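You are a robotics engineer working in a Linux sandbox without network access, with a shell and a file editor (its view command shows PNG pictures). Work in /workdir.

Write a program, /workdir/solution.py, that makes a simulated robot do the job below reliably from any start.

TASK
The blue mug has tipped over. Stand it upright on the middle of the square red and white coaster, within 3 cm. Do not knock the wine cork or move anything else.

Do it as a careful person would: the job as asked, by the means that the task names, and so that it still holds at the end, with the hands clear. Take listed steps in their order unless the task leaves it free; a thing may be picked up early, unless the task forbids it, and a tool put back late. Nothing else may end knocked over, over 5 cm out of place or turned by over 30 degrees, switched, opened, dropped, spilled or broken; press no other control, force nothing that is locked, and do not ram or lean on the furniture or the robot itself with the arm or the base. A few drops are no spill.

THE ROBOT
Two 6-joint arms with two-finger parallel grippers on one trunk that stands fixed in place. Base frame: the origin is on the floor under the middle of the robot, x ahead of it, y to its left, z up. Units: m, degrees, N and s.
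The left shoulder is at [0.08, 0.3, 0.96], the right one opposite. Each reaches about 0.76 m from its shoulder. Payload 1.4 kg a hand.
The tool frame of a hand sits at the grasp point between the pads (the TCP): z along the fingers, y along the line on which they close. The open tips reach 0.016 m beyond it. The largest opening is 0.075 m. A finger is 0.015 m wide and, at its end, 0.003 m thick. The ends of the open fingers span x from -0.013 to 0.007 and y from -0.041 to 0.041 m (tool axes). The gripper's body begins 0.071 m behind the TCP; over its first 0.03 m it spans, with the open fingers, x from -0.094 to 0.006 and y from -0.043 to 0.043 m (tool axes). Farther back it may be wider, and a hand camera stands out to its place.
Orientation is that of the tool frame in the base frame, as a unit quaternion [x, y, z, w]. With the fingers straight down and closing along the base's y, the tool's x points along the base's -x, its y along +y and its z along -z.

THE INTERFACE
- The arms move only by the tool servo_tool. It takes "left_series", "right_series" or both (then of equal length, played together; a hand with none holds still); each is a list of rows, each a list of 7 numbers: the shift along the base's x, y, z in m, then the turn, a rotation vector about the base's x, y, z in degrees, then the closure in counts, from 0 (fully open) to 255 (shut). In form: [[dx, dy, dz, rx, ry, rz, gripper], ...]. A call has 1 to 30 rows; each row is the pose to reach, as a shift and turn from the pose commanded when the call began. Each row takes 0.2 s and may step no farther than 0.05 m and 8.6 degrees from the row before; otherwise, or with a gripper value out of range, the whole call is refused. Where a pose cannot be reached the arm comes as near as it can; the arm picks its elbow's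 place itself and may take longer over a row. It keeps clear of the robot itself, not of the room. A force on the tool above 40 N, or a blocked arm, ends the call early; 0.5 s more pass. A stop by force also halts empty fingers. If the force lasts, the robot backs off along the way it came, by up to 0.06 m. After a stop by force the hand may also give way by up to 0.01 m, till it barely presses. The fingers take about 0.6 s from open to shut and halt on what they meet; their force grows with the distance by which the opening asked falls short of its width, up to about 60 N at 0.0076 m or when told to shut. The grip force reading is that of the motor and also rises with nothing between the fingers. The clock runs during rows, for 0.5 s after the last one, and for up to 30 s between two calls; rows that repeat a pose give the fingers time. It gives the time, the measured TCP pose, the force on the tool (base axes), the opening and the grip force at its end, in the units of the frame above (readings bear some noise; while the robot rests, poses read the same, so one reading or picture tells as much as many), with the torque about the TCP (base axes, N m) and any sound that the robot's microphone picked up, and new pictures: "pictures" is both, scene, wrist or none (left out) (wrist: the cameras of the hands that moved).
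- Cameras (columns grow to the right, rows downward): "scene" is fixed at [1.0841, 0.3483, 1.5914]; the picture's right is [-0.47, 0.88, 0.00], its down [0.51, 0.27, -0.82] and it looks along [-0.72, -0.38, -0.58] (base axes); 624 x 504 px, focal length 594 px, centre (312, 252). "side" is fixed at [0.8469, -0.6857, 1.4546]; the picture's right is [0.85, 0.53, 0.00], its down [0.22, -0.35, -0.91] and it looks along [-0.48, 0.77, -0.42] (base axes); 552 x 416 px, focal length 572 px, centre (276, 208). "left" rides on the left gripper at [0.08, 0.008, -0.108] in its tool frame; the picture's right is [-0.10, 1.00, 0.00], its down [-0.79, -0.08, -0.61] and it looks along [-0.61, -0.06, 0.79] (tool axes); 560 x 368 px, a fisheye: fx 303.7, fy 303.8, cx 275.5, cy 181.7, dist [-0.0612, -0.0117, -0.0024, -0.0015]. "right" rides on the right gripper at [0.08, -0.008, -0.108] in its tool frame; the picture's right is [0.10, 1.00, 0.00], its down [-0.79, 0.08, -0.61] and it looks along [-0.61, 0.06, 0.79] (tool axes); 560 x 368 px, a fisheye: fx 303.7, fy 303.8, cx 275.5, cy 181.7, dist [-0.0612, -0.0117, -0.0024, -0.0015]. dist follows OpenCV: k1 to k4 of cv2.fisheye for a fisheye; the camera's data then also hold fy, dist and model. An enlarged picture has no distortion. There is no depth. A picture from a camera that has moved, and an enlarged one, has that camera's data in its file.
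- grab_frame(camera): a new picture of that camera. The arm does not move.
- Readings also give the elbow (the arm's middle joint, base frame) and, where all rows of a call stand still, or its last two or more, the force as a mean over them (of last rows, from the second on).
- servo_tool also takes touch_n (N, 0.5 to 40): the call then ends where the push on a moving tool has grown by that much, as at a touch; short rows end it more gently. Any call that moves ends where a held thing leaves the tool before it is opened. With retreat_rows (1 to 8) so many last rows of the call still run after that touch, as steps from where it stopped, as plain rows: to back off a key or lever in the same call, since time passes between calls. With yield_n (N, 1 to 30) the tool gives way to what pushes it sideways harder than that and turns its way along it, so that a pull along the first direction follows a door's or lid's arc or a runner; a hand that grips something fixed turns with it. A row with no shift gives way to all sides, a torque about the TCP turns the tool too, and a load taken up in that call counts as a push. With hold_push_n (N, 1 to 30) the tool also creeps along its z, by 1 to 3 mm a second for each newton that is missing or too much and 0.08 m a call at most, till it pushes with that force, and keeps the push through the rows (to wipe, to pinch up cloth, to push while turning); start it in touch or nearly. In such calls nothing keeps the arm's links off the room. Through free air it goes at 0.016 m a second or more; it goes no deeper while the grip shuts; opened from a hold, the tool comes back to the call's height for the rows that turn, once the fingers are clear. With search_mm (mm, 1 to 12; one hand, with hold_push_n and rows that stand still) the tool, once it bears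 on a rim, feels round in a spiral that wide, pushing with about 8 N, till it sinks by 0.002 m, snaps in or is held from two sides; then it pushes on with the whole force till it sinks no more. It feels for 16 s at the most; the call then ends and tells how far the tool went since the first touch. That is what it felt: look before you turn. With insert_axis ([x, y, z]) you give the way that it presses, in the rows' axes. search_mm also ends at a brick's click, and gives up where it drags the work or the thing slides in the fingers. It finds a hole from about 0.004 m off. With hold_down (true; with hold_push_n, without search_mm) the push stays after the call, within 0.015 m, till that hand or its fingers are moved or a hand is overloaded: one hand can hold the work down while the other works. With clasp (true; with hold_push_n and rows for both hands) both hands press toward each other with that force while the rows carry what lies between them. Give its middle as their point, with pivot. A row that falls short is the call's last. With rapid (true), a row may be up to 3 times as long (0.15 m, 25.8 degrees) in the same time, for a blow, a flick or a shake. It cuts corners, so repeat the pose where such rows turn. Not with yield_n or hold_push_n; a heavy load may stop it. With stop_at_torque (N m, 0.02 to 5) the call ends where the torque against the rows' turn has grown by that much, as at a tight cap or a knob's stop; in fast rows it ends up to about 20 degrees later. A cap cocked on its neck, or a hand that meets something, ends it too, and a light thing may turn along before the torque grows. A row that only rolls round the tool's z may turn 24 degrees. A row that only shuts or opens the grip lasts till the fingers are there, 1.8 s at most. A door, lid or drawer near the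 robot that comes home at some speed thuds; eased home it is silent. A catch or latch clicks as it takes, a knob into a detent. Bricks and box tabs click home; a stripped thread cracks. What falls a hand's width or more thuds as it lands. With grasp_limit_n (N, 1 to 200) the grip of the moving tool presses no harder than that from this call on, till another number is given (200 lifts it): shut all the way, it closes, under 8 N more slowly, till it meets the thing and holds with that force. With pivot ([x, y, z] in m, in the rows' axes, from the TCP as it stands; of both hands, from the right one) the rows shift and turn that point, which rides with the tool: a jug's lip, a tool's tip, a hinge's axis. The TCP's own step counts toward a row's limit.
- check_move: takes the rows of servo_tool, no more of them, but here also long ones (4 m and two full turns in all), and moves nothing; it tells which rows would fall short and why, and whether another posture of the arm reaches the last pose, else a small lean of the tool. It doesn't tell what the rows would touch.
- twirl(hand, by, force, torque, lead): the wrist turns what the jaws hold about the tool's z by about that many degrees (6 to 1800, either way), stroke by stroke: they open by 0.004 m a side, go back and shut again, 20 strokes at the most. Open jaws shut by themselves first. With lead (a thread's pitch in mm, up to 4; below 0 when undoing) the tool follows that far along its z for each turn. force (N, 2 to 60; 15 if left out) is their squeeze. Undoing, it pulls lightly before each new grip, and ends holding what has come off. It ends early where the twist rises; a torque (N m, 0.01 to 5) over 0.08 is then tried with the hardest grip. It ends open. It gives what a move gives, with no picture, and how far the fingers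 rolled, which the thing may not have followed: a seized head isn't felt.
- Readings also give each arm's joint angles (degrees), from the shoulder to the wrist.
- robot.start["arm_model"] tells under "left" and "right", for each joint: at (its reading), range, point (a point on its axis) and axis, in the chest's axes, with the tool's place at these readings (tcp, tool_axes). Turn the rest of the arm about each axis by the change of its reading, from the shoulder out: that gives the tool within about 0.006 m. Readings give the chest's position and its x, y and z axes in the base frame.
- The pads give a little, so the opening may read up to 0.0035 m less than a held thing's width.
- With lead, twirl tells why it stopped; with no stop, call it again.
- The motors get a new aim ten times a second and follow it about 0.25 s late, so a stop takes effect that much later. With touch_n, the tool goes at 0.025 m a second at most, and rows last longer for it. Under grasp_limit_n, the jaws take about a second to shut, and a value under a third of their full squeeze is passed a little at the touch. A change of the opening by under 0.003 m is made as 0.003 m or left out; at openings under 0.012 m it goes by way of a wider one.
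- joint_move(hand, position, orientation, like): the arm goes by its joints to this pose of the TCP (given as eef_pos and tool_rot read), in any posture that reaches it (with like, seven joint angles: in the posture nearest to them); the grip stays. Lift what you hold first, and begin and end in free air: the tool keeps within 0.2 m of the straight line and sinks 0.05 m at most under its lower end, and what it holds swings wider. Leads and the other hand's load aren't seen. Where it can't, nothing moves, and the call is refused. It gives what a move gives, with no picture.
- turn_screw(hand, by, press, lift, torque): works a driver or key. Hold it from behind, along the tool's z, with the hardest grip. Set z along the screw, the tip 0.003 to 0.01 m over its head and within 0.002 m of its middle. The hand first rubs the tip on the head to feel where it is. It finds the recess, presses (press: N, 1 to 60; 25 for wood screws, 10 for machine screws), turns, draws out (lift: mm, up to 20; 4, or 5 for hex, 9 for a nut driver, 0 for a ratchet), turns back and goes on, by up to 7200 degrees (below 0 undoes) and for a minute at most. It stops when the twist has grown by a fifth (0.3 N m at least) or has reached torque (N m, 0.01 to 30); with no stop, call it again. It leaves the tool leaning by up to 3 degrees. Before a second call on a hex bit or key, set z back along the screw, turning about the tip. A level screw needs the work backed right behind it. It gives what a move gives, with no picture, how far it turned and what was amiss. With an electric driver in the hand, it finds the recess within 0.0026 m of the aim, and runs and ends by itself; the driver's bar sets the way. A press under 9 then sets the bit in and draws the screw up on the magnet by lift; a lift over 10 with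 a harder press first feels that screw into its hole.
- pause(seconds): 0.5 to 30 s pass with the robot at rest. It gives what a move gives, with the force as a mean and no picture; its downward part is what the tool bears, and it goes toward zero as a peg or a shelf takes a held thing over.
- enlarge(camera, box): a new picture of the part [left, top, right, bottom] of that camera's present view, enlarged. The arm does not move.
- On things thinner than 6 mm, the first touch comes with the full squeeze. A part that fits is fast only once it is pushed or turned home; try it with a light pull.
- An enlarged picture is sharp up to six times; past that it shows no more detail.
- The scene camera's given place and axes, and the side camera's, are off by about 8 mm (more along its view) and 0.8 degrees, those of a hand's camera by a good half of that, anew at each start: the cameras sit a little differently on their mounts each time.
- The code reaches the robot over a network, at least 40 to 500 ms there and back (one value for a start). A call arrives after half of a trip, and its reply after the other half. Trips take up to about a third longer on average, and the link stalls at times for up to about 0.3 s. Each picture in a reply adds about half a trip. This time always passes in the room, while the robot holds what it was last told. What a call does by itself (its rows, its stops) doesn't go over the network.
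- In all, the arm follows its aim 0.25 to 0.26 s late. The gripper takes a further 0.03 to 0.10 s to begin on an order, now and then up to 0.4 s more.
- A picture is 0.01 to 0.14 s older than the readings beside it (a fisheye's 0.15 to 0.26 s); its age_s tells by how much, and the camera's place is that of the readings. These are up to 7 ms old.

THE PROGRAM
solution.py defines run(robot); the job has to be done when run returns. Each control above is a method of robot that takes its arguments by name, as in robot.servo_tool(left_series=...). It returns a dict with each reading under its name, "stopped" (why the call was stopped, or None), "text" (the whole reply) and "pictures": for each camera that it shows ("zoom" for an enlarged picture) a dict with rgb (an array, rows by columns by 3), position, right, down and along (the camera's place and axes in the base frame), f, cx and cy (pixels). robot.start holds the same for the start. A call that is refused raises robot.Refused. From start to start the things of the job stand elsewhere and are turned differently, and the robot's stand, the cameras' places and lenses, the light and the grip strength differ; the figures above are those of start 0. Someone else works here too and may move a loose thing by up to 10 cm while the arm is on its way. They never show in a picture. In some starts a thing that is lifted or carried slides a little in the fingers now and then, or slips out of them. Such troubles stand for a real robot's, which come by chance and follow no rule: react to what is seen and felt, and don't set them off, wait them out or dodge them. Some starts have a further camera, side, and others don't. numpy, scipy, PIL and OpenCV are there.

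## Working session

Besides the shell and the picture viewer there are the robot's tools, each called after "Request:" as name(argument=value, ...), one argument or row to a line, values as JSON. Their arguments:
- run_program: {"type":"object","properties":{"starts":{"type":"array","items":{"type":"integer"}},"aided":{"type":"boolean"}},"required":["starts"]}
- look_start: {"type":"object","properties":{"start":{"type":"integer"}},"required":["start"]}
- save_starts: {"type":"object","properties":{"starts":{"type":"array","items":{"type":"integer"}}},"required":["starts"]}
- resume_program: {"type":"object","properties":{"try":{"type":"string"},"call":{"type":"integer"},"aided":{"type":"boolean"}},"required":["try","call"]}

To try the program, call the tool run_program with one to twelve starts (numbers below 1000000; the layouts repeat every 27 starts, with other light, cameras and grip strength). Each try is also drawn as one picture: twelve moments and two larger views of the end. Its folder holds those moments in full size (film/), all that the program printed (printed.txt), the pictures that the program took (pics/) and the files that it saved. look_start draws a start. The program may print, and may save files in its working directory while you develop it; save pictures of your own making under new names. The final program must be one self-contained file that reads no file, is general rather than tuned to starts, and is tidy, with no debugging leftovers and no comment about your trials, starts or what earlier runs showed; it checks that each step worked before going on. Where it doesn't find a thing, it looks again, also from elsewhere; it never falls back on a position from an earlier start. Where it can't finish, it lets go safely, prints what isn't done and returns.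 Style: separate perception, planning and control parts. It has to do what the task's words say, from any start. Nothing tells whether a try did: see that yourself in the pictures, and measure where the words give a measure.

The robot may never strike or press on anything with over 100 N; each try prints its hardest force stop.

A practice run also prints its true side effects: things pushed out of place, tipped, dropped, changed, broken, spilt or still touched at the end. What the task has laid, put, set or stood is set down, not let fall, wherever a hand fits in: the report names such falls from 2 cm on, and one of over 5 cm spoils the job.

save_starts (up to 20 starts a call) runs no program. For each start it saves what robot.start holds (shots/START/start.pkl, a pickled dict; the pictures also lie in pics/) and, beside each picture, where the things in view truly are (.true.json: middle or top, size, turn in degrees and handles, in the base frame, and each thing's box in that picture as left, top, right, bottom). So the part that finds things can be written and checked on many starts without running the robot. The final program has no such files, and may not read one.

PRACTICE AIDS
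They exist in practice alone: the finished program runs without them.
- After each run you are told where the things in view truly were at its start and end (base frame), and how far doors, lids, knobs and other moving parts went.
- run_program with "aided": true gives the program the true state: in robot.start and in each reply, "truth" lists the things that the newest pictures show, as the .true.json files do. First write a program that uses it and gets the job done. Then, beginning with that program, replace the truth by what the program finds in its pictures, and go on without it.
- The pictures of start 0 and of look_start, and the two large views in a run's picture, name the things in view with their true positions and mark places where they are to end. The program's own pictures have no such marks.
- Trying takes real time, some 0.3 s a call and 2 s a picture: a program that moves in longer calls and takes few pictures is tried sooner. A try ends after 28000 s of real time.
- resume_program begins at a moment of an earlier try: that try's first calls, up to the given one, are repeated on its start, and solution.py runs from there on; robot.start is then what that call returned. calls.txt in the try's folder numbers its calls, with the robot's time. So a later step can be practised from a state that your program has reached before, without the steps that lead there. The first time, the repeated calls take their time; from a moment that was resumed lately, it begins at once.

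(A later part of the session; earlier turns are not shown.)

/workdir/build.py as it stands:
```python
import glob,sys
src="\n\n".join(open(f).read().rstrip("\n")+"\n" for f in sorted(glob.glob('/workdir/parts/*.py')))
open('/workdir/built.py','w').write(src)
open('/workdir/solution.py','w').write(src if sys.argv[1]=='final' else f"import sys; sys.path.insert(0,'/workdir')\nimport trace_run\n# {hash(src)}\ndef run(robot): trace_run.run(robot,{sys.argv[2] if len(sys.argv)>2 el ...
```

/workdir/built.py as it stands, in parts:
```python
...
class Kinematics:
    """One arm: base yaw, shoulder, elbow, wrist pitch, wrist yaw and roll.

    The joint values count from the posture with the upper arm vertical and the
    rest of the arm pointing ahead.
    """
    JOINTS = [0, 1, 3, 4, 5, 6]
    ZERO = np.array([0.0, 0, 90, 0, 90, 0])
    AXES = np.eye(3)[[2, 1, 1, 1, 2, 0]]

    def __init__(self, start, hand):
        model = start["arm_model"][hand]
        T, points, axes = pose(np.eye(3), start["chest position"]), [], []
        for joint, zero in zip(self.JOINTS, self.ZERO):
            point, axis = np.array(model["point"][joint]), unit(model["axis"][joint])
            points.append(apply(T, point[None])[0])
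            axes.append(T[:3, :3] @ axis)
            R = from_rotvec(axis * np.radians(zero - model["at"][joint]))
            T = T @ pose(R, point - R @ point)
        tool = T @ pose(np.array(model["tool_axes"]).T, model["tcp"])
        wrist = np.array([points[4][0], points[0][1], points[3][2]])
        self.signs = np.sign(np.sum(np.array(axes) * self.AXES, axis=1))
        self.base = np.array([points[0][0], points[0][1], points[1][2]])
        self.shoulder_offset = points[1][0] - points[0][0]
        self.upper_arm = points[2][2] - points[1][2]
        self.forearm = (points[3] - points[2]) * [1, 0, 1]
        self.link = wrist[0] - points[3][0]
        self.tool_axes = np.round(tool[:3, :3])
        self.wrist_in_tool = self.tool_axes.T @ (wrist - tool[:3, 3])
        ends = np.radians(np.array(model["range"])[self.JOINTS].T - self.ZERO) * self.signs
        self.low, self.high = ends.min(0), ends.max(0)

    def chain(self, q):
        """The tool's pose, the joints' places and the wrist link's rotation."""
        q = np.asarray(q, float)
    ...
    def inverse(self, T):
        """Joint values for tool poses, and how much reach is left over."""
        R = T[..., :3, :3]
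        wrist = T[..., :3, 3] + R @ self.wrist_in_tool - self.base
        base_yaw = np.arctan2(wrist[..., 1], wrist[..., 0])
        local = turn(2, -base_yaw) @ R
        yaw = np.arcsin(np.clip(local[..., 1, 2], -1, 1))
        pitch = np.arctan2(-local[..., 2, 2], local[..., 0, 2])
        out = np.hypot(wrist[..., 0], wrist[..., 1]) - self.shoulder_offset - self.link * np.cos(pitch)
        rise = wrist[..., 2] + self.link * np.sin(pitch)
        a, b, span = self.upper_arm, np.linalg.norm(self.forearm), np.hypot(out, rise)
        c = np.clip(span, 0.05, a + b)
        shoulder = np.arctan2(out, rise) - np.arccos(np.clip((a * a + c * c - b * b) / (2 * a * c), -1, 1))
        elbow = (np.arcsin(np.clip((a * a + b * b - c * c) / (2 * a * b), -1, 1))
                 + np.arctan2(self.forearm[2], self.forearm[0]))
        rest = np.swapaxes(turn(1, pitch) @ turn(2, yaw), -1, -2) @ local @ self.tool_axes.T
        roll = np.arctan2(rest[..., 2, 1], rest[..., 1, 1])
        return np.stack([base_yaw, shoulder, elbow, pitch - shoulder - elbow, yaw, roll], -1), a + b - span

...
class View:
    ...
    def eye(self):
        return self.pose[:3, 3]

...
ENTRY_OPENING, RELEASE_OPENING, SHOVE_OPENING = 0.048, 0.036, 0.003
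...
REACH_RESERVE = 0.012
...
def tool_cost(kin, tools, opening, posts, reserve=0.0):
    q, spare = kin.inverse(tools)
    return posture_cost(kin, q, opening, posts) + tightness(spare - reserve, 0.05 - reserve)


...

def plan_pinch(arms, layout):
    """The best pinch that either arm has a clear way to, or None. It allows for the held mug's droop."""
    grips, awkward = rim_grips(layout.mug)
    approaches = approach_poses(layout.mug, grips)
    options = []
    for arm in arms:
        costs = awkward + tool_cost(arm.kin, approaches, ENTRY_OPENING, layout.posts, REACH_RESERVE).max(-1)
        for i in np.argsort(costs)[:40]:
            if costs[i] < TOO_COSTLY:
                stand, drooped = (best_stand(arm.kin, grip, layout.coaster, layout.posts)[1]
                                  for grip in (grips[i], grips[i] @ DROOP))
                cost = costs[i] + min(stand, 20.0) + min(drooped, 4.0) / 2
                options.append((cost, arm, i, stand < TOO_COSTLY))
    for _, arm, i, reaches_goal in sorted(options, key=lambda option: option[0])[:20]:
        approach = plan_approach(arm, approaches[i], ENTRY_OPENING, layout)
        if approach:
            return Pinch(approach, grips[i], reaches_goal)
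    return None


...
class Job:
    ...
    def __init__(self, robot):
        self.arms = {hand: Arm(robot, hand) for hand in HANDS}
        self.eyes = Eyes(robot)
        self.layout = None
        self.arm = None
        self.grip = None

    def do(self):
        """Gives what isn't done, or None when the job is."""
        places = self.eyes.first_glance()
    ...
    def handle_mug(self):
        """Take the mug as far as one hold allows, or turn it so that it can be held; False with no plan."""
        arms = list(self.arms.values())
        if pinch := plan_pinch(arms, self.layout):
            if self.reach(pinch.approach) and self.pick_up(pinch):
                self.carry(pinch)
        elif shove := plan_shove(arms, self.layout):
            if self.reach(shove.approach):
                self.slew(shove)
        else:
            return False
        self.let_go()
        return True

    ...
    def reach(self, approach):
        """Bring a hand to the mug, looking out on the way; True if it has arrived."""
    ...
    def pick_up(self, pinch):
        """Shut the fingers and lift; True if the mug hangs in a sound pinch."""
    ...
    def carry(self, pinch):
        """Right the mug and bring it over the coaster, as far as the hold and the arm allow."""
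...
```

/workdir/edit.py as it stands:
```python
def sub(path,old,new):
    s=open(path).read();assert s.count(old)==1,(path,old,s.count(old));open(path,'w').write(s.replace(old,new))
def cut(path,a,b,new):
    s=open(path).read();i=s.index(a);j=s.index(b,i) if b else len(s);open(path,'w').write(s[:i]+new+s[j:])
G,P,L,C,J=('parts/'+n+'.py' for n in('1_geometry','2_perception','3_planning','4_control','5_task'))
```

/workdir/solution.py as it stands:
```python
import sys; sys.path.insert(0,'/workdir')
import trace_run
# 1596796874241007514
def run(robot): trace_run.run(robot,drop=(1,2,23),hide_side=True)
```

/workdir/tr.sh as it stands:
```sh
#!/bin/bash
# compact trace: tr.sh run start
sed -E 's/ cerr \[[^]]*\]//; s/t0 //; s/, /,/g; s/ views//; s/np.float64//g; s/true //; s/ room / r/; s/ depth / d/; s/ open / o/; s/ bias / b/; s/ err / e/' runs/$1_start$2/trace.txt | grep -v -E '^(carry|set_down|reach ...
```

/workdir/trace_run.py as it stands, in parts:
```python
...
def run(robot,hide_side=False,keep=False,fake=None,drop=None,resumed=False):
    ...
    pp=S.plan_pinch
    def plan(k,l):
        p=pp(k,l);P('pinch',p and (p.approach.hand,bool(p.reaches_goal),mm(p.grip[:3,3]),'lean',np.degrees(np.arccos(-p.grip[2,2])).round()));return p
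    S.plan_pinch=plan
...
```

```bash
cd /workdir && python3 - <<'EOF'
from edit import *
sub(G,'''    The joint values count from the posture with the upper arm vertical and the
    rest of the arm pointing ahead.
    """
''','''    The joint values count from the posture with the upper arm vertical and the
    rest of the arm pointing ahead. The elbow's range is cut short of straight,
    since a straight way of the tool can't fold it back from the other side.
    """
''')
sub(G,'''    AXES = np.eye(3)[[2, 1, 1, 1, 2, 0]]
''','''    AXES = np.eye(3)[[2, 1, 1, 1, 2, 0]]
    LEAST_BEND = np.radians(9)
''')
sub(G,'''        self.low, self.high = ends.min(0), ends.max(0)
''','''        self.low, self.high = ends.min(0), ends.max(0)
        self.straight = np.arctan2(self.forearm[2], self.forearm[0]) - np.pi / 2
        self.low[2] = max(self.low[2], self.straight + self.LEAST_BEND)
''')
sub(G,'''        elbow = (np.arcsin(np.clip((a * a + b * b - c * c) / (2 * a * b), -1, 1))
                 + np.arctan2(self.forearm[2], self.forearm[0]))
''','''        elbow = self.straight + np.arccos(np.clip((c * c - a * a - b * b) / (2 * a * b), -1, 1))
''')
EOF
cat t_x.py; cat t_mock.py
```

```text
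from dev import *
import dev,types,time
from multiprocessing import Pool
S=load('01234')
O=types.ModuleType('old');sys.modules['old']=O;exec(open('solution_v2.py').read(),O.__dict__)
def job(s):
    class Rb:start=start(s)
    T=truth(s);M=true_mug(T['mug']);tp=true_posts(T);c=np.array(T['coaster']['centre'][:2]);out=[]
    for X in(O,S):
        arms=[X.Arm(Rb,h) for h in X.HANDS]
        for a in arms:
            q=X.lookout(a.kin,(X.mug_middle(M)[:2]+c)/2);F=a.kin.forward(q);a.reply=dict(a.reply,**{a.hand+'_eef_pos':F[:3,3],a.hand+'_tool_rot':X.Rotation.from_matrix(F[:3,:3]).as_quat()})
        L=X.Layout(M,c,[tp[2]],tp[:2],[(*T['lemon']['centre'][:2],.04,.98)],X.cv2.blur(np.float32(X.counter_grid()[...,0]>T['wooden board']['centre'][0]-0.18),(25,25)))
        t=time.time();p=X.plan_pinch(arms,L);t=time.time()-t;h=p.hand if X is O else p.approach.hand;k=arms[X.HANDS.index(h)].kin
        q,sp=k.inverse(X.approach_poses(M,p.grip));b,r=k.balls(q,.048)
        w=X.plan_righting(k,p.grip,L);b2,r2=k.balls(k.inverse(w@p.grip)[0],.008)
        out.append('%s lean %2.0f ang %4.0f side %2d spare %3.0f thick %3.0f/%3.0f stand %5.1f/%6.1f spot %s %.1fs'%(h[0],np.degrees(np.arccos(-p.grip[2,2])),np.degrees(np.arctan2(p.grip[1,1],p.grip[0,1])),np.sign(p.grip[:2,1]@p.grip[:2,3]),sp.min()*1e3,((b[...,2]-r)[:,r>.03].min()-.9)*1e3,((b2[...,2]-r2)[:,r2>.03].min()-.9)*1e3,X.best_stand(k,p.grip,c,L.posts)[1],X.best_stand(k,p.grip@S.DROOP,c,L.posts)[1],(w[-1,:2,3]*1e3).round().astype(int),t))
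    return s,out[0],'|','same' if out[0][:22]==out[1][:22] and out[0][-15:-5]==out[1][-15:-5] else out[1]
with Pool(2) as p:
    for r in p.map(job,range(27)):print(*r)
"""a robot that moves perfectly but whose cameras show nothing useful"""
from dev import *
import built as S,warnings,time
warnings.simplefilter('error')
class Mock:
    class Refused(Exception):pass
    def __init__(s,mode):s.start=start(3);s.r=dict(s.start);s.mode=mode;s.n=0
    def servo_tool(s,pictures,**kw):
        s.n+=1
        if s.mode=='refuse' and s.n>3:raise s.Refused('no')
        for k,rows in kw.items():
            h=k[:-7];r=rows[-1];s.r=dict(s.r,stopped=None);s.r[h+'_eef_pos']=np.add(s.r[h+'_eef_pos'],r[:3]);s.r[h+'_tool_rot']=(S.Rotation.from_rotvec(r[3:6],degrees=True)*S.Rotation.from_quat(s.r[h+'_tool_rot'])).as_quat();s.r[h+'_opening']=.075*(1-r[6]/255)
        return s.r
    def grab_frame(s,camera):
        p=dict(s.start['pictures'][camera])
        if s.mode=='black':p['rgb']=p['rgb']*0
        if s.mode=='noise':p['rgb']=np.random.randint(0,255,p['rgb'].shape,np.uint8)
        return {'pictures':{camera:p}}
for m in('black','noise','refuse','frozen'):
    t=time.time();r=Mock(m);S.run(r);print(m,r.n,round(time.time()-t))
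```

```bash
cd /workdir && python3 - <<'EOF'
from edit import *
sub(L,'''def plan_pinch(arms, layout):
''','''def repeat_cost(hand, tools, failed):
    """What speaks against poses of a tool that are turned much like several approaches that failed."""
    angles = [Rotation.from_matrix(tools[:, :3, :3] @ approach.poses[-1, :3, :3].T).magnitude()
              for approach in failed if approach.hand == hand]
    return 3 * max(0, -1) + 3 * np.maximum(np.sum(np.less(angles, np.radians(25)), axis=0) - 1, 0)


def plan_pinch(arms, layout, failed):
''')
sub(L,'''    return 3 * max(0, -1) + 3 * np''','''    return 3 * np''')
sub(L,'''        costs = awkward + tool_cost(arm.kin, approaches, ENTRY_OPENING, layout.posts, REACH_RESERVE).max(-1)
''','''        costs = awkward + tool_cost(arm.kin, approaches, ENTRY_OPENING, layout.posts, REACH_RESERVE).max(-1)
        costs += repeat_cost(arm.hand, approaches[:, -1], failed)
''')
sub(J,'''        self.grip = None

    def do(self):''','''        self.grip = None
        self.failed = []

    def do(self):''')
sub(J,'''        if pinch := plan_pinch(arms, self.layout):
            if self.reach(pinch.approach) and self.pick_up(pinch):
                self.carry(pinch)
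''','''        if pinch := plan_pinch(arms, self.layout, self.failed):
            if self.reach(pinch.approach) and self.pick_up(pinch):
                self.carry(pinch)
            else:
                self.failed.append(pinch.approach)
''')
sub('trace_run.py','''    def plan(k,l):
        p=pp(k,l);''','''    def plan(k,l,f):
        p=pp(k,l,f);''')
sub('t_x.py','p=X.plan_pinch(arms,L);','p=X.plan_pinch(arms,L,*([] if X is O else [[]]));')
EOF
python3 build.py final; time python3 t_x.py
```

```text
0 l lean 35 ang   64 side -1 spare  64 thick  33/ 56 stand   0.0/   0.0 spot [514  41] 0.4s | same
1 l lean 35 ang   64 side -1 spare  79 thick  33/ 56 stand   0.0/   0.1 spot [514  61] 0.3s | l lean 40 ang   64 side -1 spare  89 thick  33/ 56 stand   0.0/   0.0 spot [534  60] 0.4s
2 l lean 35 ang   64 side -1 spare  79 thick  33/ 56 stand   0.0/   0.0 spot [534 198] 0.4s | same
3 l lean 35 ang   64 side -1 spare  63 thick  33/ 56 stand   0.0/   0.0 spot [534 198] 0.4s | same
4 l lean 50 ang   79 side -1 spare 119 thick  53/ 76 stand   0.0/   0.0 spot [514 -17] 0.4s | same
5 l lean 35 ang   64 side -1 spare 110 thick  33/ 56 stand   0.0/   0.0 spot [494  60] 0.4s | same
6 l lean 50 ang   64 side -1 spare  45 thick  32/ 55 stand   0.0/   0.0 spot [574   1] 0.3s | same
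7 l lean 35 ang   64 side -1 spare  63 thick  33/ 56 stand   0.0/   0.3 spot [534 139] 0.4s | l lean 40 ang   64 side -1 spare  73 thick  33/ 56 stand   0.0/   0.1 spot [534 139] 0.4s
8 l lean 35 ang   64 side -1 spare  64 thick  33/ 56 stand   0.0/   0.0 spot [514  81] 0.4s | same
9 l lean 35 ang   64 side -1 spare  79 thick  33/ 56 stand   0.0/   0.3 spot [534 218] 0.4s | l lean 40 ang   64 side -1 spare  89 thick  33/ 56 stand   0.0/   0.0 spot [554 218] 0.4s
10 l lean 45 ang   64 side -1 spare 106 thick  32/ 55 stand   0.0/ 428.8 spot [474 -78] 0.4s | l lean 50 ang   64 side -1 spare 112 thick  32/ 55 stand   0.0/   0.3 spot [494 -98] 0.4s
11 l lean 45 ang   63 side -1 spare 129 thick  37/ 59 stand   0.0/ 423.2 spot [474 -78] 0.4s | l lean 50 ang   63 side -1 spare 137 thick  37/ 59 stand   0.0/   0.3 spot [494 -98] 0.4s
12 l lean 40 ang   64 side -1 spare  41 thick  33/ 56 stand   0.0/   0.1 spot [554 159] 0.3s | same
13 l lean 50 ang   79 side -1 spare  74 thick  53/ 76 stand   0.1/ 555.7 spot [534   2] 0.4s | l lean 55 ang   79 side -1 spare  79 thick  55/ 77 stand   0.0/   0.7 spot [554 -18] 0.4s
14 l lean 45 ang   79 side -1 spare 112 thick  51/ 74 stand   0.0/   0.0 spot [494 -17] 0.4s | same
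15 l lean 40 ang   64 side -1 spare  73 thick  33/ 55 stand   0.0/   0.0 spot [534  22] 0.4s | same
16 l lean 35 ang   64 side -1 spare  64 thick  33/ 56 stand   0.0/   0.0 spot [534 218] 0.4s | same
17 l lean 40 ang   79 side -1 spare  58 thick  50/ 72 stand   0.0/   0.0 spot [554 141] 0.4s | same
18 l lean 35 ang   64 side -1 spare  79 thick  33/ 56 stand   0.0/   3.2 spot [494  42] 0.4s | l lean 40 ang   64 side -1 spare  89 thick  33/ 56 stand   0.0/   0.2 spot [514  22] 0.4s
19 l lean 30 ang   64 side -1 spare  34 thick  33/ 56 stand   0.0/   0.3 spot [534 218] 0.4s | l lean 35 ang   64 side -1 spare  44 thick  33/ 56 stand   0.0/   0.0 spot [534 159] 0.4s
20 l lean 45 ang   64 side -1 spare  62 thick  32/ 55 stand   0.0/ 454.2 spot [514 -58] 0.4s | l lean 55 ang   64 side -1 spare  74 thick  32/ 55 stand   0.0/   0.0 spot [534 -59] 0.4s
21 l lean 35 ang   64 side -1 spare  44 thick  33/ 56 stand   0.0/   0.3 spot [534 179] 0.4s | l lean 40 ang   64 side -1 spare  53 thick  33/ 55 stand   0.0/   0.0 spot [514   2] 0.4s
22 l lean 45 ang   79 side -1 spare  83 thick  51/ 74 stand   0.0/   0.0 spot [534  62] 0.4s | same
23 l lean 55 ang   64 side -1 spare  51 thick  32/ 55 stand   0.0/   0.0 spot [574   0] 0.3s | same
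24 l lean 35 ang   64 side -1 spare  44 thick  33/ 56 stand   0.0/   0.5 spot [494  42] 0.3s | l lean 40 ang   64 side -1 spare  53 thick  33/ 55 stand   0.0/   0.1 spot [514  40] 0.4s
25 l lean 30 ang   64 side -1 spare  53 thick  34/ 56 stand   0.0/   0.7 spot [515 196] 0.4s | l lean 45 ang   79 side -1 spare  67 thick  51/ 74 stand   0.0/   0.0 spot [514  22] 0.4s
26 l lean 35 ang   64 side -1 spare  64 thick  33/ 56 stand   0.0/   0.0 spot [534 139] 0.4s | same
real	0m13.909s
user	0m24.141s
sys	0m0.473s
```

```bash
cd /workdir && python3 build.py trace "drop=(1,2,23),hide_side=True" && cat solution.py
```

```text
import sys; sys.path.insert(0,'/workdir')
import trace_run
# -5059617132224768185
def run(robot): trace_run.run(robot,drop=(1,2,23),hide_side=True)
```

Request:
run_program(
  starts=[60,54,50,58,33,87],
  aided=true,
)

```text
start 60: the program ran to its end; ended at 139 s after 116 calls; force stops 0; side effects: none; picture: runs/037_start60/film.png
truly, at the start (base frame, m): mug middle [0.668, -0.093, 0.931], turned -8.0 degrees; coaster middle [0.512, 0.06, 0.901], turned 123.0 degrees; wine cork middle [0.621, 0.207, 0.919], turned 147.0 degrees; lemon middle [0.612, -0.31, 0.95], turned -112.0 degrees; wooden board middle [0.62, -0.37, 0.911], turned -90.0 degrees; lime middle [0.627, -0.45, 0.945], turned -62.0 degrees; serving drawer middle [0.676, -0.186, 0.761], slid to 0.0 (shut 0.0, open 0.4); wooden spoon middle [0.752, 0.35, 0.908], turned 92.0 degrees; bar drawer middle [0.676, 0.5, 0.762], slid to 0.0 (shut 0.0, open 0.4)
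truly, at the end (base frame, m): mug middle [0.521, 0.055, 0.949], turned -20.0 degrees; coaster middle [0.512, 0.06, 0.901], turned 123.0 degrees; wine cork middle [0.621, 0.207, 0.919], turned 147.0 degrees; lemon middle [0.612, -0.31, 0.95], turned -112.0 degrees
truly, parts that move: serving drawer slides from 0 (shut) to 400 (open) mm: 0 at the start, 0 to 0 on the way, 0 at the end; bar drawer slides from 0 (shut) to 400 (open) mm: 0 at the start, 0 to 0 on the way, 0 at the end; corkscrew worm turns from 0 (shut) to 90 (open) degrees: -0 at the start, -0 to -0 on the way, -0 at the end; corkscrew lever turns from 0 (shut) to 130 (open) degrees: 0 at the start, 0 to 0 on the way, 0 at the end
   slack at call 42 row 0 of 6 tilt 87
   convey failed t0 #45 true [671, -55] h1 tilt89
The mug stands on the middle of the coaster.
RESULT axis [-9, 2] worst 10 tilt 0 surveys 3

start 54: the program ran to its end; ended at 129 s after 113 calls; force stops 0; side effects: none; picture: runs/037_start54/film.png
truly, at the start (base frame, m): mug middle [0.618, -0.093, 0.931], turned -8.0 degrees; coaster middle [0.473, 0.121, 0.901], turned 43.0 degrees; wine cork middle [0.588, 0.265, 0.919], turned 58.0 degrees; lemon middle [0.562, -0.31, 0.95], turned -112.0 degrees; wooden board middle [0.57, -0.37, 0.911], turned -90.0 degrees; lime middle [0.577, -0.45, 0.945], turned -62.0 degrees; serving drawer middle [0.626, -0.185, 0.761], slid to 0.0 (shut 0.0, open 0.4); bar drawer middle [0.626, 0.5, 0.762], slid to 0.0 (shut 0.0, open 0.4); wooden spoon middle [0.702, 0.35, 0.908], turned 92.0 degrees
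truly, at the end (base frame, m): mug middle [0.482, 0.125, 0.949], turned 63.0 degrees; coaster middle [0.473, 0.121, 0.901], turned 43.0 degrees; wine cork middle [0.588, 0.265, 0.919], turned 58.0 degrees; lemon middle [0.562, -0.31, 0.95], turned -112.0 degrees; wooden board middle [0.57, -0.37, 0.911], turned -90.0 degrees
truly, parts that move: serving drawer slides from 0 (shut) to 400 (open) mm: 0 at the start, 0 to 0 on the way, 0 at the end; bar drawer slides from 0 (shut) to 400 (open) mm: 0 at the start, 0 to 0 on the way, 0 at the end; corkscrew worm turns from 0 (shut) to 90 (open) degrees: -0 at the start, -0 to -0 on the way, -0 at the end; corkscrew lever turns from 0 (shut) to 130 (open) degrees: 0 at the start, 0 to 0 on the way, 0 at the end
   slack at call 51 row 5 of 11 tilt 68
   convey failed t0 #54 true [584, -47] h0 tilt0
The mug stands on the middle of the coaster.
RESULT axis [0, -13] worst 13 tilt 0 surveys 3

start 50: the program ran to its end; ended at 223 s after 156 calls; force stops 0; side effects: none; picture: runs/037_start50/film.png
truly, at the start (base frame, m): mug middle [0.668, -0.093, 0.931], turned -8.0 degrees; coaster middle [0.538, 0.097, 0.901], turned 101.0 degrees; wine cork middle [0.679, 0.151, 0.919], turned -28.0 degrees; lemon middle [0.612, -0.31, 0.95], turned -112.0 degrees; wooden board middle [0.62, -0.37, 0.911], turned -90.0 degrees; lime middle [0.627, -0.45, 0.945], turned -62.0 degrees; serving drawer middle [0.676, -0.186, 0.761], slid to 0.0 (shut 0.0, open 0.4); wooden spoon middle [0.752, 0.35, 0.908], turned 92.0 degrees; bar drawer middle [0.676, 0.5, 0.762], slid to 0.0 (shut 0.0, open 0.4)
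truly, at the end (base frame, m): mug middle [0.543, 0.11, 0.949], turned 71.0 degrees; coaster middle [0.538, 0.097, 0.901], turned 101.0 degrees; wine cork middle [0.679, 0.151, 0.919], turned -28.0 degrees; lemon middle [0.612, -0.31, 0.95], turned -112.0 degrees; wooden board middle [0.62, -0.37, 0.911], turned -90.0 degrees
truly, parts that move: serving drawer slides from 0 (shut) to 400 (open) mm: 0 at the start, 0 to 0 on the way, 0 at the end; bar drawer slides from 0 (shut) to 400 (open) mm: 0 at the start, 0 to 0 on the way, 0 at the end; corkscrew worm turns from 0 (shut) to 90 (open) degrees: -0 at the start, -0 to -0 on the way, -0 at the end; corkscrew lever turns from 0 (shut) to 130 (open) degrees: 0 at the start, 0 to 0 on the way, 0 at the end
   slack at call 45 row 3 of 7 tilt 59
   convey failed t0 #48 true [626, -115] h1 tilt81
The mug stands on the middle of the coaster.
RESULT axis [-1, -5] worst 14 tilt 0 surveys 4

start 58: the program ran to its end; ended at 229 s after 247 calls; force stops 0; side effects: none; picture: runs/037_start58/film.png
truly, at the start (base frame, m): mug middle [0.568, -0.093, 0.931], turned -8.0 degrees; coaster middle [0.5, 0.08, 0.901], turned -25.0 degrees; wine cork middle [0.415, 0.194, 0.919], turned -121.0 degrees; lemon middle [0.512, -0.31, 0.95], turned -112.0 degrees; wooden board middle [0.52, -0.37, 0.911], turned -90.0 degrees; lime middle [0.527, -0.45, 0.945], turned -62.0 degrees; serving drawer middle [0.576, -0.185, 0.761], slid to 0.0 (shut 0.0, open 0.4); wooden spoon middle [0.652, 0.35, 0.908], turned 92.0 degrees; bar drawer middle [0.576, 0.5, 0.762], slid to 0.0 (shut 0.0, open 0.4)
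truly, at the end (base frame, m): mug middle [0.503, 0.075, 0.949], turned -33.0 degrees; coaster middle [0.498, 0.087, 0.901], turned -23.0 degrees; wine cork middle [0.415, 0.194, 0.919], turned -121.0 degrees; lemon middle [0.512, -0.31, 0.95], turned -112.0 degrees; wooden board middle [0.52, -0.37, 0.911], turned -90.0 degrees
truly, parts that move: serving drawer slides from 0 (shut) to 400 (open) mm: 0 at the start, 0 to 0 on the way, 0 at the end; bar drawer slides from 0 (shut) to 400 (open) mm: 0 at the start, 0 to 0 on the way, 0 at the end; corkscrew worm turns from 0 (shut) to 90 (open) degrees: -0 at the start, -0 to -0 on the way, -0 at the end; corkscrew lever turns from 0 (shut) to 130 (open) degrees: 0 at the start, 0 to 0 on the way, 0 at the end
   slack at call 47 row 0 of 8 tilt 86
   convey failed t0 #58 true [454, -84] h-1 tilt30
   !! STOPPED call 64 stopped in row 5 (left hand): the held thing left the tool; the commanded pose is now the measured one | []
   !! MOVED coaster [0.5, 0.08, 0.901] -25.0 0 -> [0.498, 0.087, 0.901] -23.0 0 call 65 tcp [0.4109, 0.0943, 1.2981]
   !! STOPPED call 113 stopped in row 5 (left hand): the held thing left the tool; the commanded pose is now the measured one | []
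   convey failed t111 #113 true [455, -38] h0 tilt0
   pick_up failed t0 #148 true [456, -28] h1 tilt9
   convey failed t0 #196 true [429, 69] h9 tilt3
The mug stands on the middle of the coaster.
RESULT axis [-11, -2] worst 13 tilt 0 surveys 6

start 33: the program ran to its end; ended at 122 s after 124 calls; force stops 0; side effects: none; picture: runs/037_start33/film.png
truly, at the start (base frame, m): mug middle [0.668, -0.093, 0.931], turned -8.0 degrees; coaster middle [0.512, 0.06, 0.901], turned 123.0 degrees; wine cork middle [0.621, 0.207, 0.919], turned 147.0 degrees; lemon middle [0.612, -0.31, 0.95], turned -112.0 degrees; wooden board middle [0.62, -0.37, 0.911], turned -90.0 degrees; lime middle [0.627, -0.45, 0.945], turned -62.0 degrees; serving drawer middle [0.676, -0.186, 0.761], slid to 0.0 (shut 0.0, open 0.4); wooden spoon middle [0.752, 0.35, 0.908], turned 92.0 degrees; bar drawer middle [0.676, 0.5, 0.762], slid to 0.0 (shut 0.0, open 0.4)
truly, at the end (base frame, m): mug middle [0.526, 0.051, 0.949], turned -31.0 degrees; coaster middle [0.512, 0.06, 0.901], turned 123.0 degrees; wine cork middle [0.621, 0.207, 0.919], turned 147.0 degrees; lemon middle [0.612, -0.31, 0.95], turned -112.0 degrees
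truly, parts that move: serving drawer slides from 0 (shut) to 400 (open) mm: 0 at the start, 0 to 0 on the way, 0 at the end; bar drawer slides from 0 (shut) to 400 (open) mm: 0 at the start, 0 to 0 on the way, 0 at the end; corkscrew worm turns from 0 (shut) to 90 (open) degrees: -0 at the start, -0 to -0 on the way, -0 at the end; corkscrew lever turns from 0 (shut) to 130 (open) degrees: 0 at the start, 0 to 0 on the way, 0 at the end
   slack at call 42 row 0 of 6 tilt 89
   convey failed t0 #45 true [662, -65] h1 tilt89
The mug stands on the middle of the coaster.
RESULT axis [-2, 1] worst 17 tilt 0 surveys 3

start 87: the program ran to its end; ended at 156 s after 126 calls; force stops 0; side effects: none; picture: runs/037_start87/film.png
truly, at the start (base frame, m): mug middle [0.668, -0.093, 0.931], turned -8.0 degrees; coaster middle [0.512, 0.06, 0.901], turned 123.0 degrees; wine cork middle [0.621, 0.207, 0.919], turned 147.0 degrees; lemon middle [0.612, -0.31, 0.95], turned -112.0 degrees; wooden board middle [0.62, -0.37, 0.911], turned -90.0 degrees; lime middle [0.627, -0.45, 0.945], turned -62.0 degrees; serving drawer middle [0.676, -0.186, 0.761], slid to 0.0 (shut 0.0, open 0.4); wooden spoon middle [0.752, 0.35, 0.908], turned 92.0 degrees; bar drawer middle [0.676, 0.5, 0.762], slid to 0.0 (shut 0.0, open 0.4)
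truly, at the end (base frame, m): mug middle [0.524, 0.05, 0.949], turned -32.0 degrees; coaster middle [0.512, 0.06, 0.901], turned 123.0 degrees; wine cork middle [0.621, 0.207, 0.919], turned 147.0 degrees; lemon middle [0.612, -0.31, 0.95], turned -112.0 degrees
truly, parts that move: serving drawer slides from 0 (shut) to 400 (open) mm: 0 at the start, 0 to 0 on the way, 0 at the end; bar drawer slides from 0 (shut) to 400 (open) mm: 0 at the start, 0 to 0 on the way, 0 at the end; corkscrew worm turns from 0 (shut) to 90 (open) degrees: -0 at the start, -0 to -0 on the way, -0 at the end; corkscrew lever turns from 0 (shut) to 130 (open) degrees: 0 at the start, 0 to 0 on the way, 0 at the end
   slack at call 47 row 0 of 5 tilt 86
   convey failed t0 #50 true [667, -83] h1 tilt89
The mug stands on the middle of the coaster.
RESULT axis [-4, 0] worst 16 tilt 0 surveys 3
```

```bash
cd /workdir && ./tr.sh 037 58 | grep -v -E "steady" | cut -c1-150; sed -n 40,70p runs/037_start58/calls.txt | cut -c1-220; ls runs/037_start58/pics | sed -n 25,60p | tr '\n' ' '
```

```text
survey True #7 [544,-138] h1 tilt89 e[0,-3,-1] [0,1,0]
pinch ('left',True,[9,-33,77],'lean',(50.0))
sight True #17 [544,-138] h1 tilt89 e[0,-3,-1] [1,1,0] b[-1,-3,-6,-1,1,0] o48.1/0N r55/123
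sight True #21 [544,-138] h1 tilt89 e[-1,-3,-1] [1,1,0] b[3,-1,-8,-1,1,0] o48.1/0N r42/123
sight True #26 [544,-138] h1 tilt89 e[-1,-3,-1] [1,1,0] b[3,-1,-10,-1,1,-1] o48.1/0N r45/123
sight True #31 [544,-138] h1 tilt89 e[-1,-3,-1] [1,1,0] b[3,1,-9,-1,1,-1] o48.1/0N r45/123
track #38 [543,-138] h2 tilt87 e[-1,-2,0] [2,-1,-1] b[2,-1,-10,-1,1,-1] o8.8/59N r53/124 d27
track #42 [541,-135] h12 tilt85 e[-1,-2,0] [2,-1,-1] b[2,0,-11,-1,1,-1] o8.8/59N r54/123 d27
track #46 [540,-135] h21 tilt85 e[0,-2,0] [2,-1,-1] b[3,0,-11,0,1,-1] o8.8/60N r54/123 d27
track #50 [549,-109] h1 tilt48 e[-1,-5,0] [-1,0,-1] b[1,0,-11,-1,2,-2] o3.8/59N r76/102 d5
track #54 [470,-78] h-1 tilt42 e[-1,-4,0] [0,0,2] b[-4,2,-3,-1,1,-2] o3.6/59N r115/161 d3
track #58 [454,-84] h-1 tilt30 e[-1,-4,1] [2,-1,-1] b[-3,-5,-8,1,6,-4] o3.4/59N r194/195 d11
convey False #58 [454,-84] h-1 tilt30 e[-1,-4,1] [2,-1,-1] b[-3,-5,-8,1,6,-4] o3.4/59N r194/195 d11
track #62 [454,-84] h-1 tilt30 e[-2,-4,1] [2,-1,0] b[-1,-7,-10,1,8,-5] o3.4/59N r189/194 d15
let_go None t60 #64 [458,-70] h-2 tilt46 e[-18,-32,3] [26,3,-7]
survey True #69 [512,-54] h1 tilt89 e[0,-4,0] [1,1,0]
pinch ('left',True,[-4,-34,79],'lean',(40.0))
sight True #79 [512,-54] h1 tilt89 e[-1,-4,0] [1,0,1] b[-1,-4,-2,-1,1,-2] o48.1/0N r64/90
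sight True #83 [512,-54] h1 tilt89 e[-1,-4,0] [1,0,1] b[2,-2,-2,-1,0,-2] o48.1/0N r55/90
sight True #88 [512,-54] h1 tilt89 e[-1,-4,0] [1,0,1] b[2,-2,-3,-1,0,-2] o48.1/0N r57/90
sight True #93 [512,-54] h1 tilt89 e[-1,-4,0] [1,0,1] b[2,-1,-2,-1,0,-2] o48.1/0N r40/90
track #100 [513,-53] h6 tilt88 e[-1,-3,2] [2,0,2] b[2,-3,-5,-1,1,-2] o6.9/59N r46/88 d29
track #104 [512,-53] h23 tilt87 e[1,-3,1] [2,0,2] b[3,-3,-6,-1,1,-2] o6.9/60N r45/89 d28
track #108 [482,-40] h18 tilt58 e[0,-4,2] [1,0,2] b[1,-2,-6,-2,1,-3] o6.9/59N r75/108 d27
track #112 [463,-30] h23 tilt31 e[0,-4,0] [1,0,2] b[-2,2,-7,-2,1,-2] o6.9/59N r126/141 d25
convey False t111 #113 [455,-38] h0 tilerr [21,24,35] [-29,8,3] b[-2,2,-7,-2,1,-2] o0.0/45N r179/182 d25
let_go None t114 #115 [455,-38] h0 tilerr [21,24,35] [-29,8,3]
survey True #119 [455,-38] h0 tilt0 e[2,-4,1] [1,-1,1]
pinch ('left',True,[3,34,79],'lean',(40.0))
sight True #129 [455,-38] h0 tilt0 e[1,-4,1] [1,-1,0] b[-1,4,-4,-1,2,0] o48.1/0N r171/182
sight True #133 [455,-38] h0 tilt0 e[1,-3,0] [1,0,0] b[0,3,-5,-1,2,0] o48.1/0N r167/182
sight True #137 [455,-38] h0 tilt0 e[1,-3,0] [1,0,0] b[-2,2,-5,-2,1,0] o48.1/0N r159/182
track #144 [446,-37] h14 tilt4 e[1,-3,-1] [7,1,1] b[0,3,-7,-2,1,0] o8.2/40N r169/182 d27
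track #148 [456,-28] h1 tilt9 e[2,-4,1] [-5,8,0] b[1,4,-7,-2,2,1] o4.4/59N r166/176 d3
pick_up False #148 [456,-28] h1 tilt9 e[2,-4,1] [-5,8,0] b[1,4,-7,-2,2,1] o4.4/59N r166/176 d3
track #152 [451,-44] h-3 tilt10 e[6,-1,-2] [13,9,2] b[4,7,-12,-2,3,1] o4.4/58N r160/175 d3
let_go None t148 #154 [448,-30] h0 tilerr [11,-6,0] [3,9,1]
survey True #158 [448,-30] h0 tilt0 e[2,-4,1] [0,-1,2]
pinch ('left',True,[3,34,79],'lean',(40.0))
sight True #168 [448,-30] h0 tilt0 e[1,-4,1] [1,-1,2] b[-4,3,-3,-1,2,0] o48.1/0N r178/177
sight True #173 [448,-30] h0 tilt0 e[1,-3,1] [0,-1,2] b[-1,3,-4,-1,2,0] o48.1/0N r171/177
sight True #177 [448,-30] h0 tilt0 e[1,-3,1] [0,0,2] b[-1,1,-5,-2,0,0] o48.1/0N r158/177
track #184 [438,-22] h18 tilt3 e[3,-3,-2] [1,0,1] b[1,4,-7,-2,1,1] o8.0/59N r173/170 d29
track #188 [439,-21] h25 tilt4 e[4,-2,-2] [0,1,1] b[2,4,-9,-2,1,1] o8.0/59N r177/169 d29
track #192 [407,30] h23 tilt4 e[4,0,-3] [5,1,1] b[2,5,-9,-3,1,1] o8.0/59N r121/118 d29
track #196 [429,69] h9 tilt3 e[5,0,-3] [-1,0,1] b[2,6,-9,-3,2,1] o5.7/60N r97/79 d11
convey False #196 [429,69] h9 tilt3 e[5,0,-3] [-1,0,1] b[2,6,-9,-3,2,1] o5.7/60N r97/79 d11
track #200 [429,69] h2 tilt3 e[6,1,-4] [0,0,1] b[3,7,-9,-3,2,1] o5.7/58N r93/79 d11
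let_go None t188 #202 [430,70] h0 tilt2 e[9,-1,-1] [0,4,1]
survey True #206 [430,70] h0 tilt2 e[2,-4,0] [0,-1,3]
pinch ('left',True,[3,-34,79],'lean',(40.0))
sight True #216 [430,70] h0 tilt2 e[2,-4,0] [0,-1,3] b[-2,2,-4,0,2,0] o47.7/0N r143/77
sight True #220 [430,70] h0 tilt2 e[2,-4,0] [0,-1,3] b[-3,1,-4,-1,3,0] o47.7/0N r143/77
sight True #225 [430,70] h0 tilt2 e[2,-4,0] [0,-1,3] b[-1,2,-6,-1,2,0] o47.7/0N r125/77
track #232 [421,70] h23 tilt1 e[4,-1,-3] [4,1,1] b[0,4,-9,0,1,0] o8.8/22N r144/77 d29
track #236 [489,86] h22 tilt1 e[4,-2,-1] [0,1,-1] b[1,2,-9,0,1,0] o8.8/21N r110/83 d30
track #240 [488,86] h1 tilt0 e[5,0,-2] [2,0,-3] b[2,3,-11,1,2,0] o8.8/22N r96/81 d31
let_go None t224 #242 [487,85] h1 tilerr [6,1,-1] [1,0,-3]
survey True #247 [487,85] h1 tilt0 e[2,-4,1] [2,-1,-2]
40 42.6 s grab_frame
41 42.8 s grab_frame
42 42.9 s grab_frame
43 43.8 s servo_tool
44 43.8 s grab_frame
45 43.9 s grab_frame
46 44.1 s grab_frame
47 46.6 s servo_tool
48 46.7 s grab_frame
49 46.8 s grab_frame
50 46.9 s grab_frame
51 51.0 s servo_tool
52 51.1 s grab_frame
53 51.2 s grab_frame
54 51.3 s grab_frame
55 54.6 s servo_tool
56 54.7 s grab_frame
57 54.8 s grab_frame
58 54.9 s grab_frame
59 55.8 s servo_tool
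60 55.9 s grab_frame
61 56.0 s grab_frame
62 56.1 s grab_frame
63 57.6 s servo_tool
64 59.7 s servo_tool
65 64.3 s servo_tool
66 68.2 s servo_tool
67 68.3 s grab_frame
68 68.4 s grab_frame
69 68.5 s grab_frame
70 76.0 s servo_tool
018_right.json 018_right.png 019_left.json 019_left.png 021_scene.json 021_scene.png 022_right.json 022_right.png 023_left.json 023_left.png 026_scene.json 026_scene.png 027_right.json 027_right.png 028_left.json 028_left.png 031_scene.json 031_scene.png 032_right.json 032_right.png 033_left.json 033_left.png 039_scene.json 039_scene.png 040_right.json 040_right.png 041_left.json 041_left.png 043_scene.json 043_scene.png 044_right.json 044_right.png 045_left.json 045_left.png 047_scene.json 047_scene.png 
```

View /workdir/runs/037_start58/film.png

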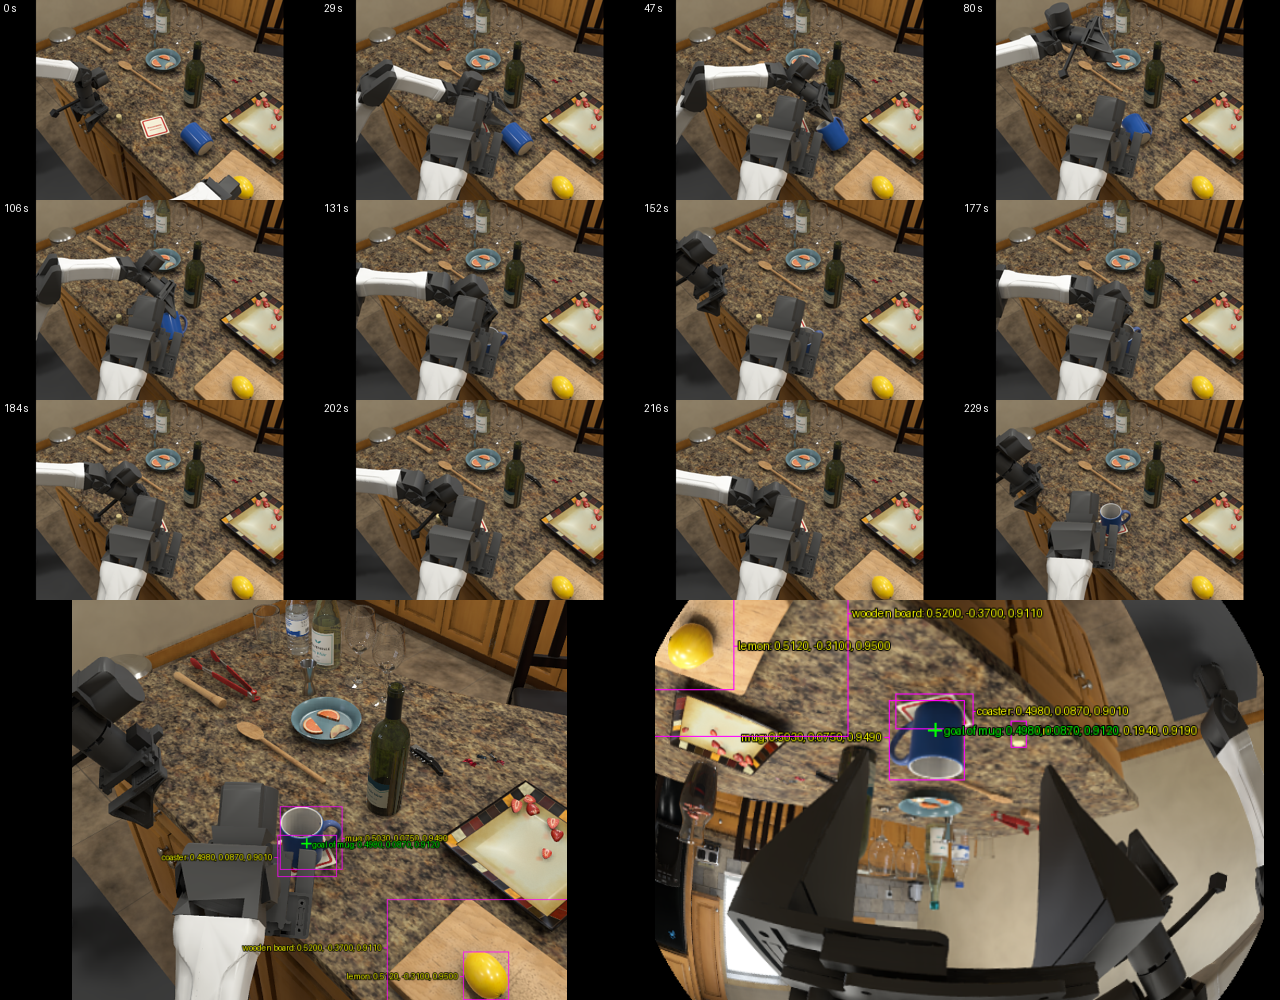

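```bash
cd /workdir && python3 build.py final && awk 'length>110' parts/*.py; python3 -m pyflakes solution.py 2>/dev/null; grep -n -i -E "start [0-9]|trial|debug|open\(|pickle|truth" solution.py; sed -i 's/def servo_tool(s,pictures,\*\*kw):/def servo_tool(s,pictures,grasp_limit_n=None,**kw):/' t_mock.py; time timeout 550 python3 t_mock.py
```

```text
Not done: the mug and the coaster could not both be found.
black 12 6
Not done: the mug and the coaster could not both be found.
noise 12 11
Not done: the robot refused a call (no).
refuse 4 1
Not done: the mug does not stand upright.
frozen 76 98Exception ignored in: <_io.FileIO name='/workdir/shots/3/start.pkl' mode='rb' closefd=True>
Traceback (most recent call last):
  File "/workdir/dev.py", line 17, in start
    def start(s): return pickle.load(open(f'/workdir/shots/{s}/start.pkl','rb'))
ResourceWarning: unclosed file <_io.BufferedReader name='/workdir/shots/3/start.pkl'>
Exception ignored in: <_io.FileIO name='/workdir/shots/3/start.pkl' mode='rb' closefd=True>
Traceback (most recent call last):
  File "/workdir/dev.py", line 17, in start
    def start(s): return pickle.load(open(f'/workdir/shots/{s}/start.pkl','rb'))
ResourceWarning: unclosed file <_io.BufferedReader name='/workdir/shots/3/start.pkl'>
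Exception ignored in: <_io.FileIO name='/workdir/shots/3/start.pkl' mode='rb' closefd=True>
Traceback (most recent call last):
  File "/workdir/dev.py", line 17, in start
    def start(s): return pickle.load(open(f'/workdir/shots/{s}/start.pkl','rb'))
ResourceWarning: unclosed file <_io.BufferedReader name='/workdir/shots/3/start.pkl'>
Exception ignored in: <_io.FileIO name='/workdir/shots/3/start.pkl' mode='rb' closefd=True>
Traceback (most recent call last):
  File "/workdir/dev.py", line 17, in start
    def start(s): return pickle.load(open(f'/workdir/shots/{s}/start.pkl','rb'))
ResourceWarning: unclosed file <_io.BufferedReader name='/workdir/shots/3/start.pkl'>

real	1m55.802s
user	1m59.549s
sys	0m4.343s
```

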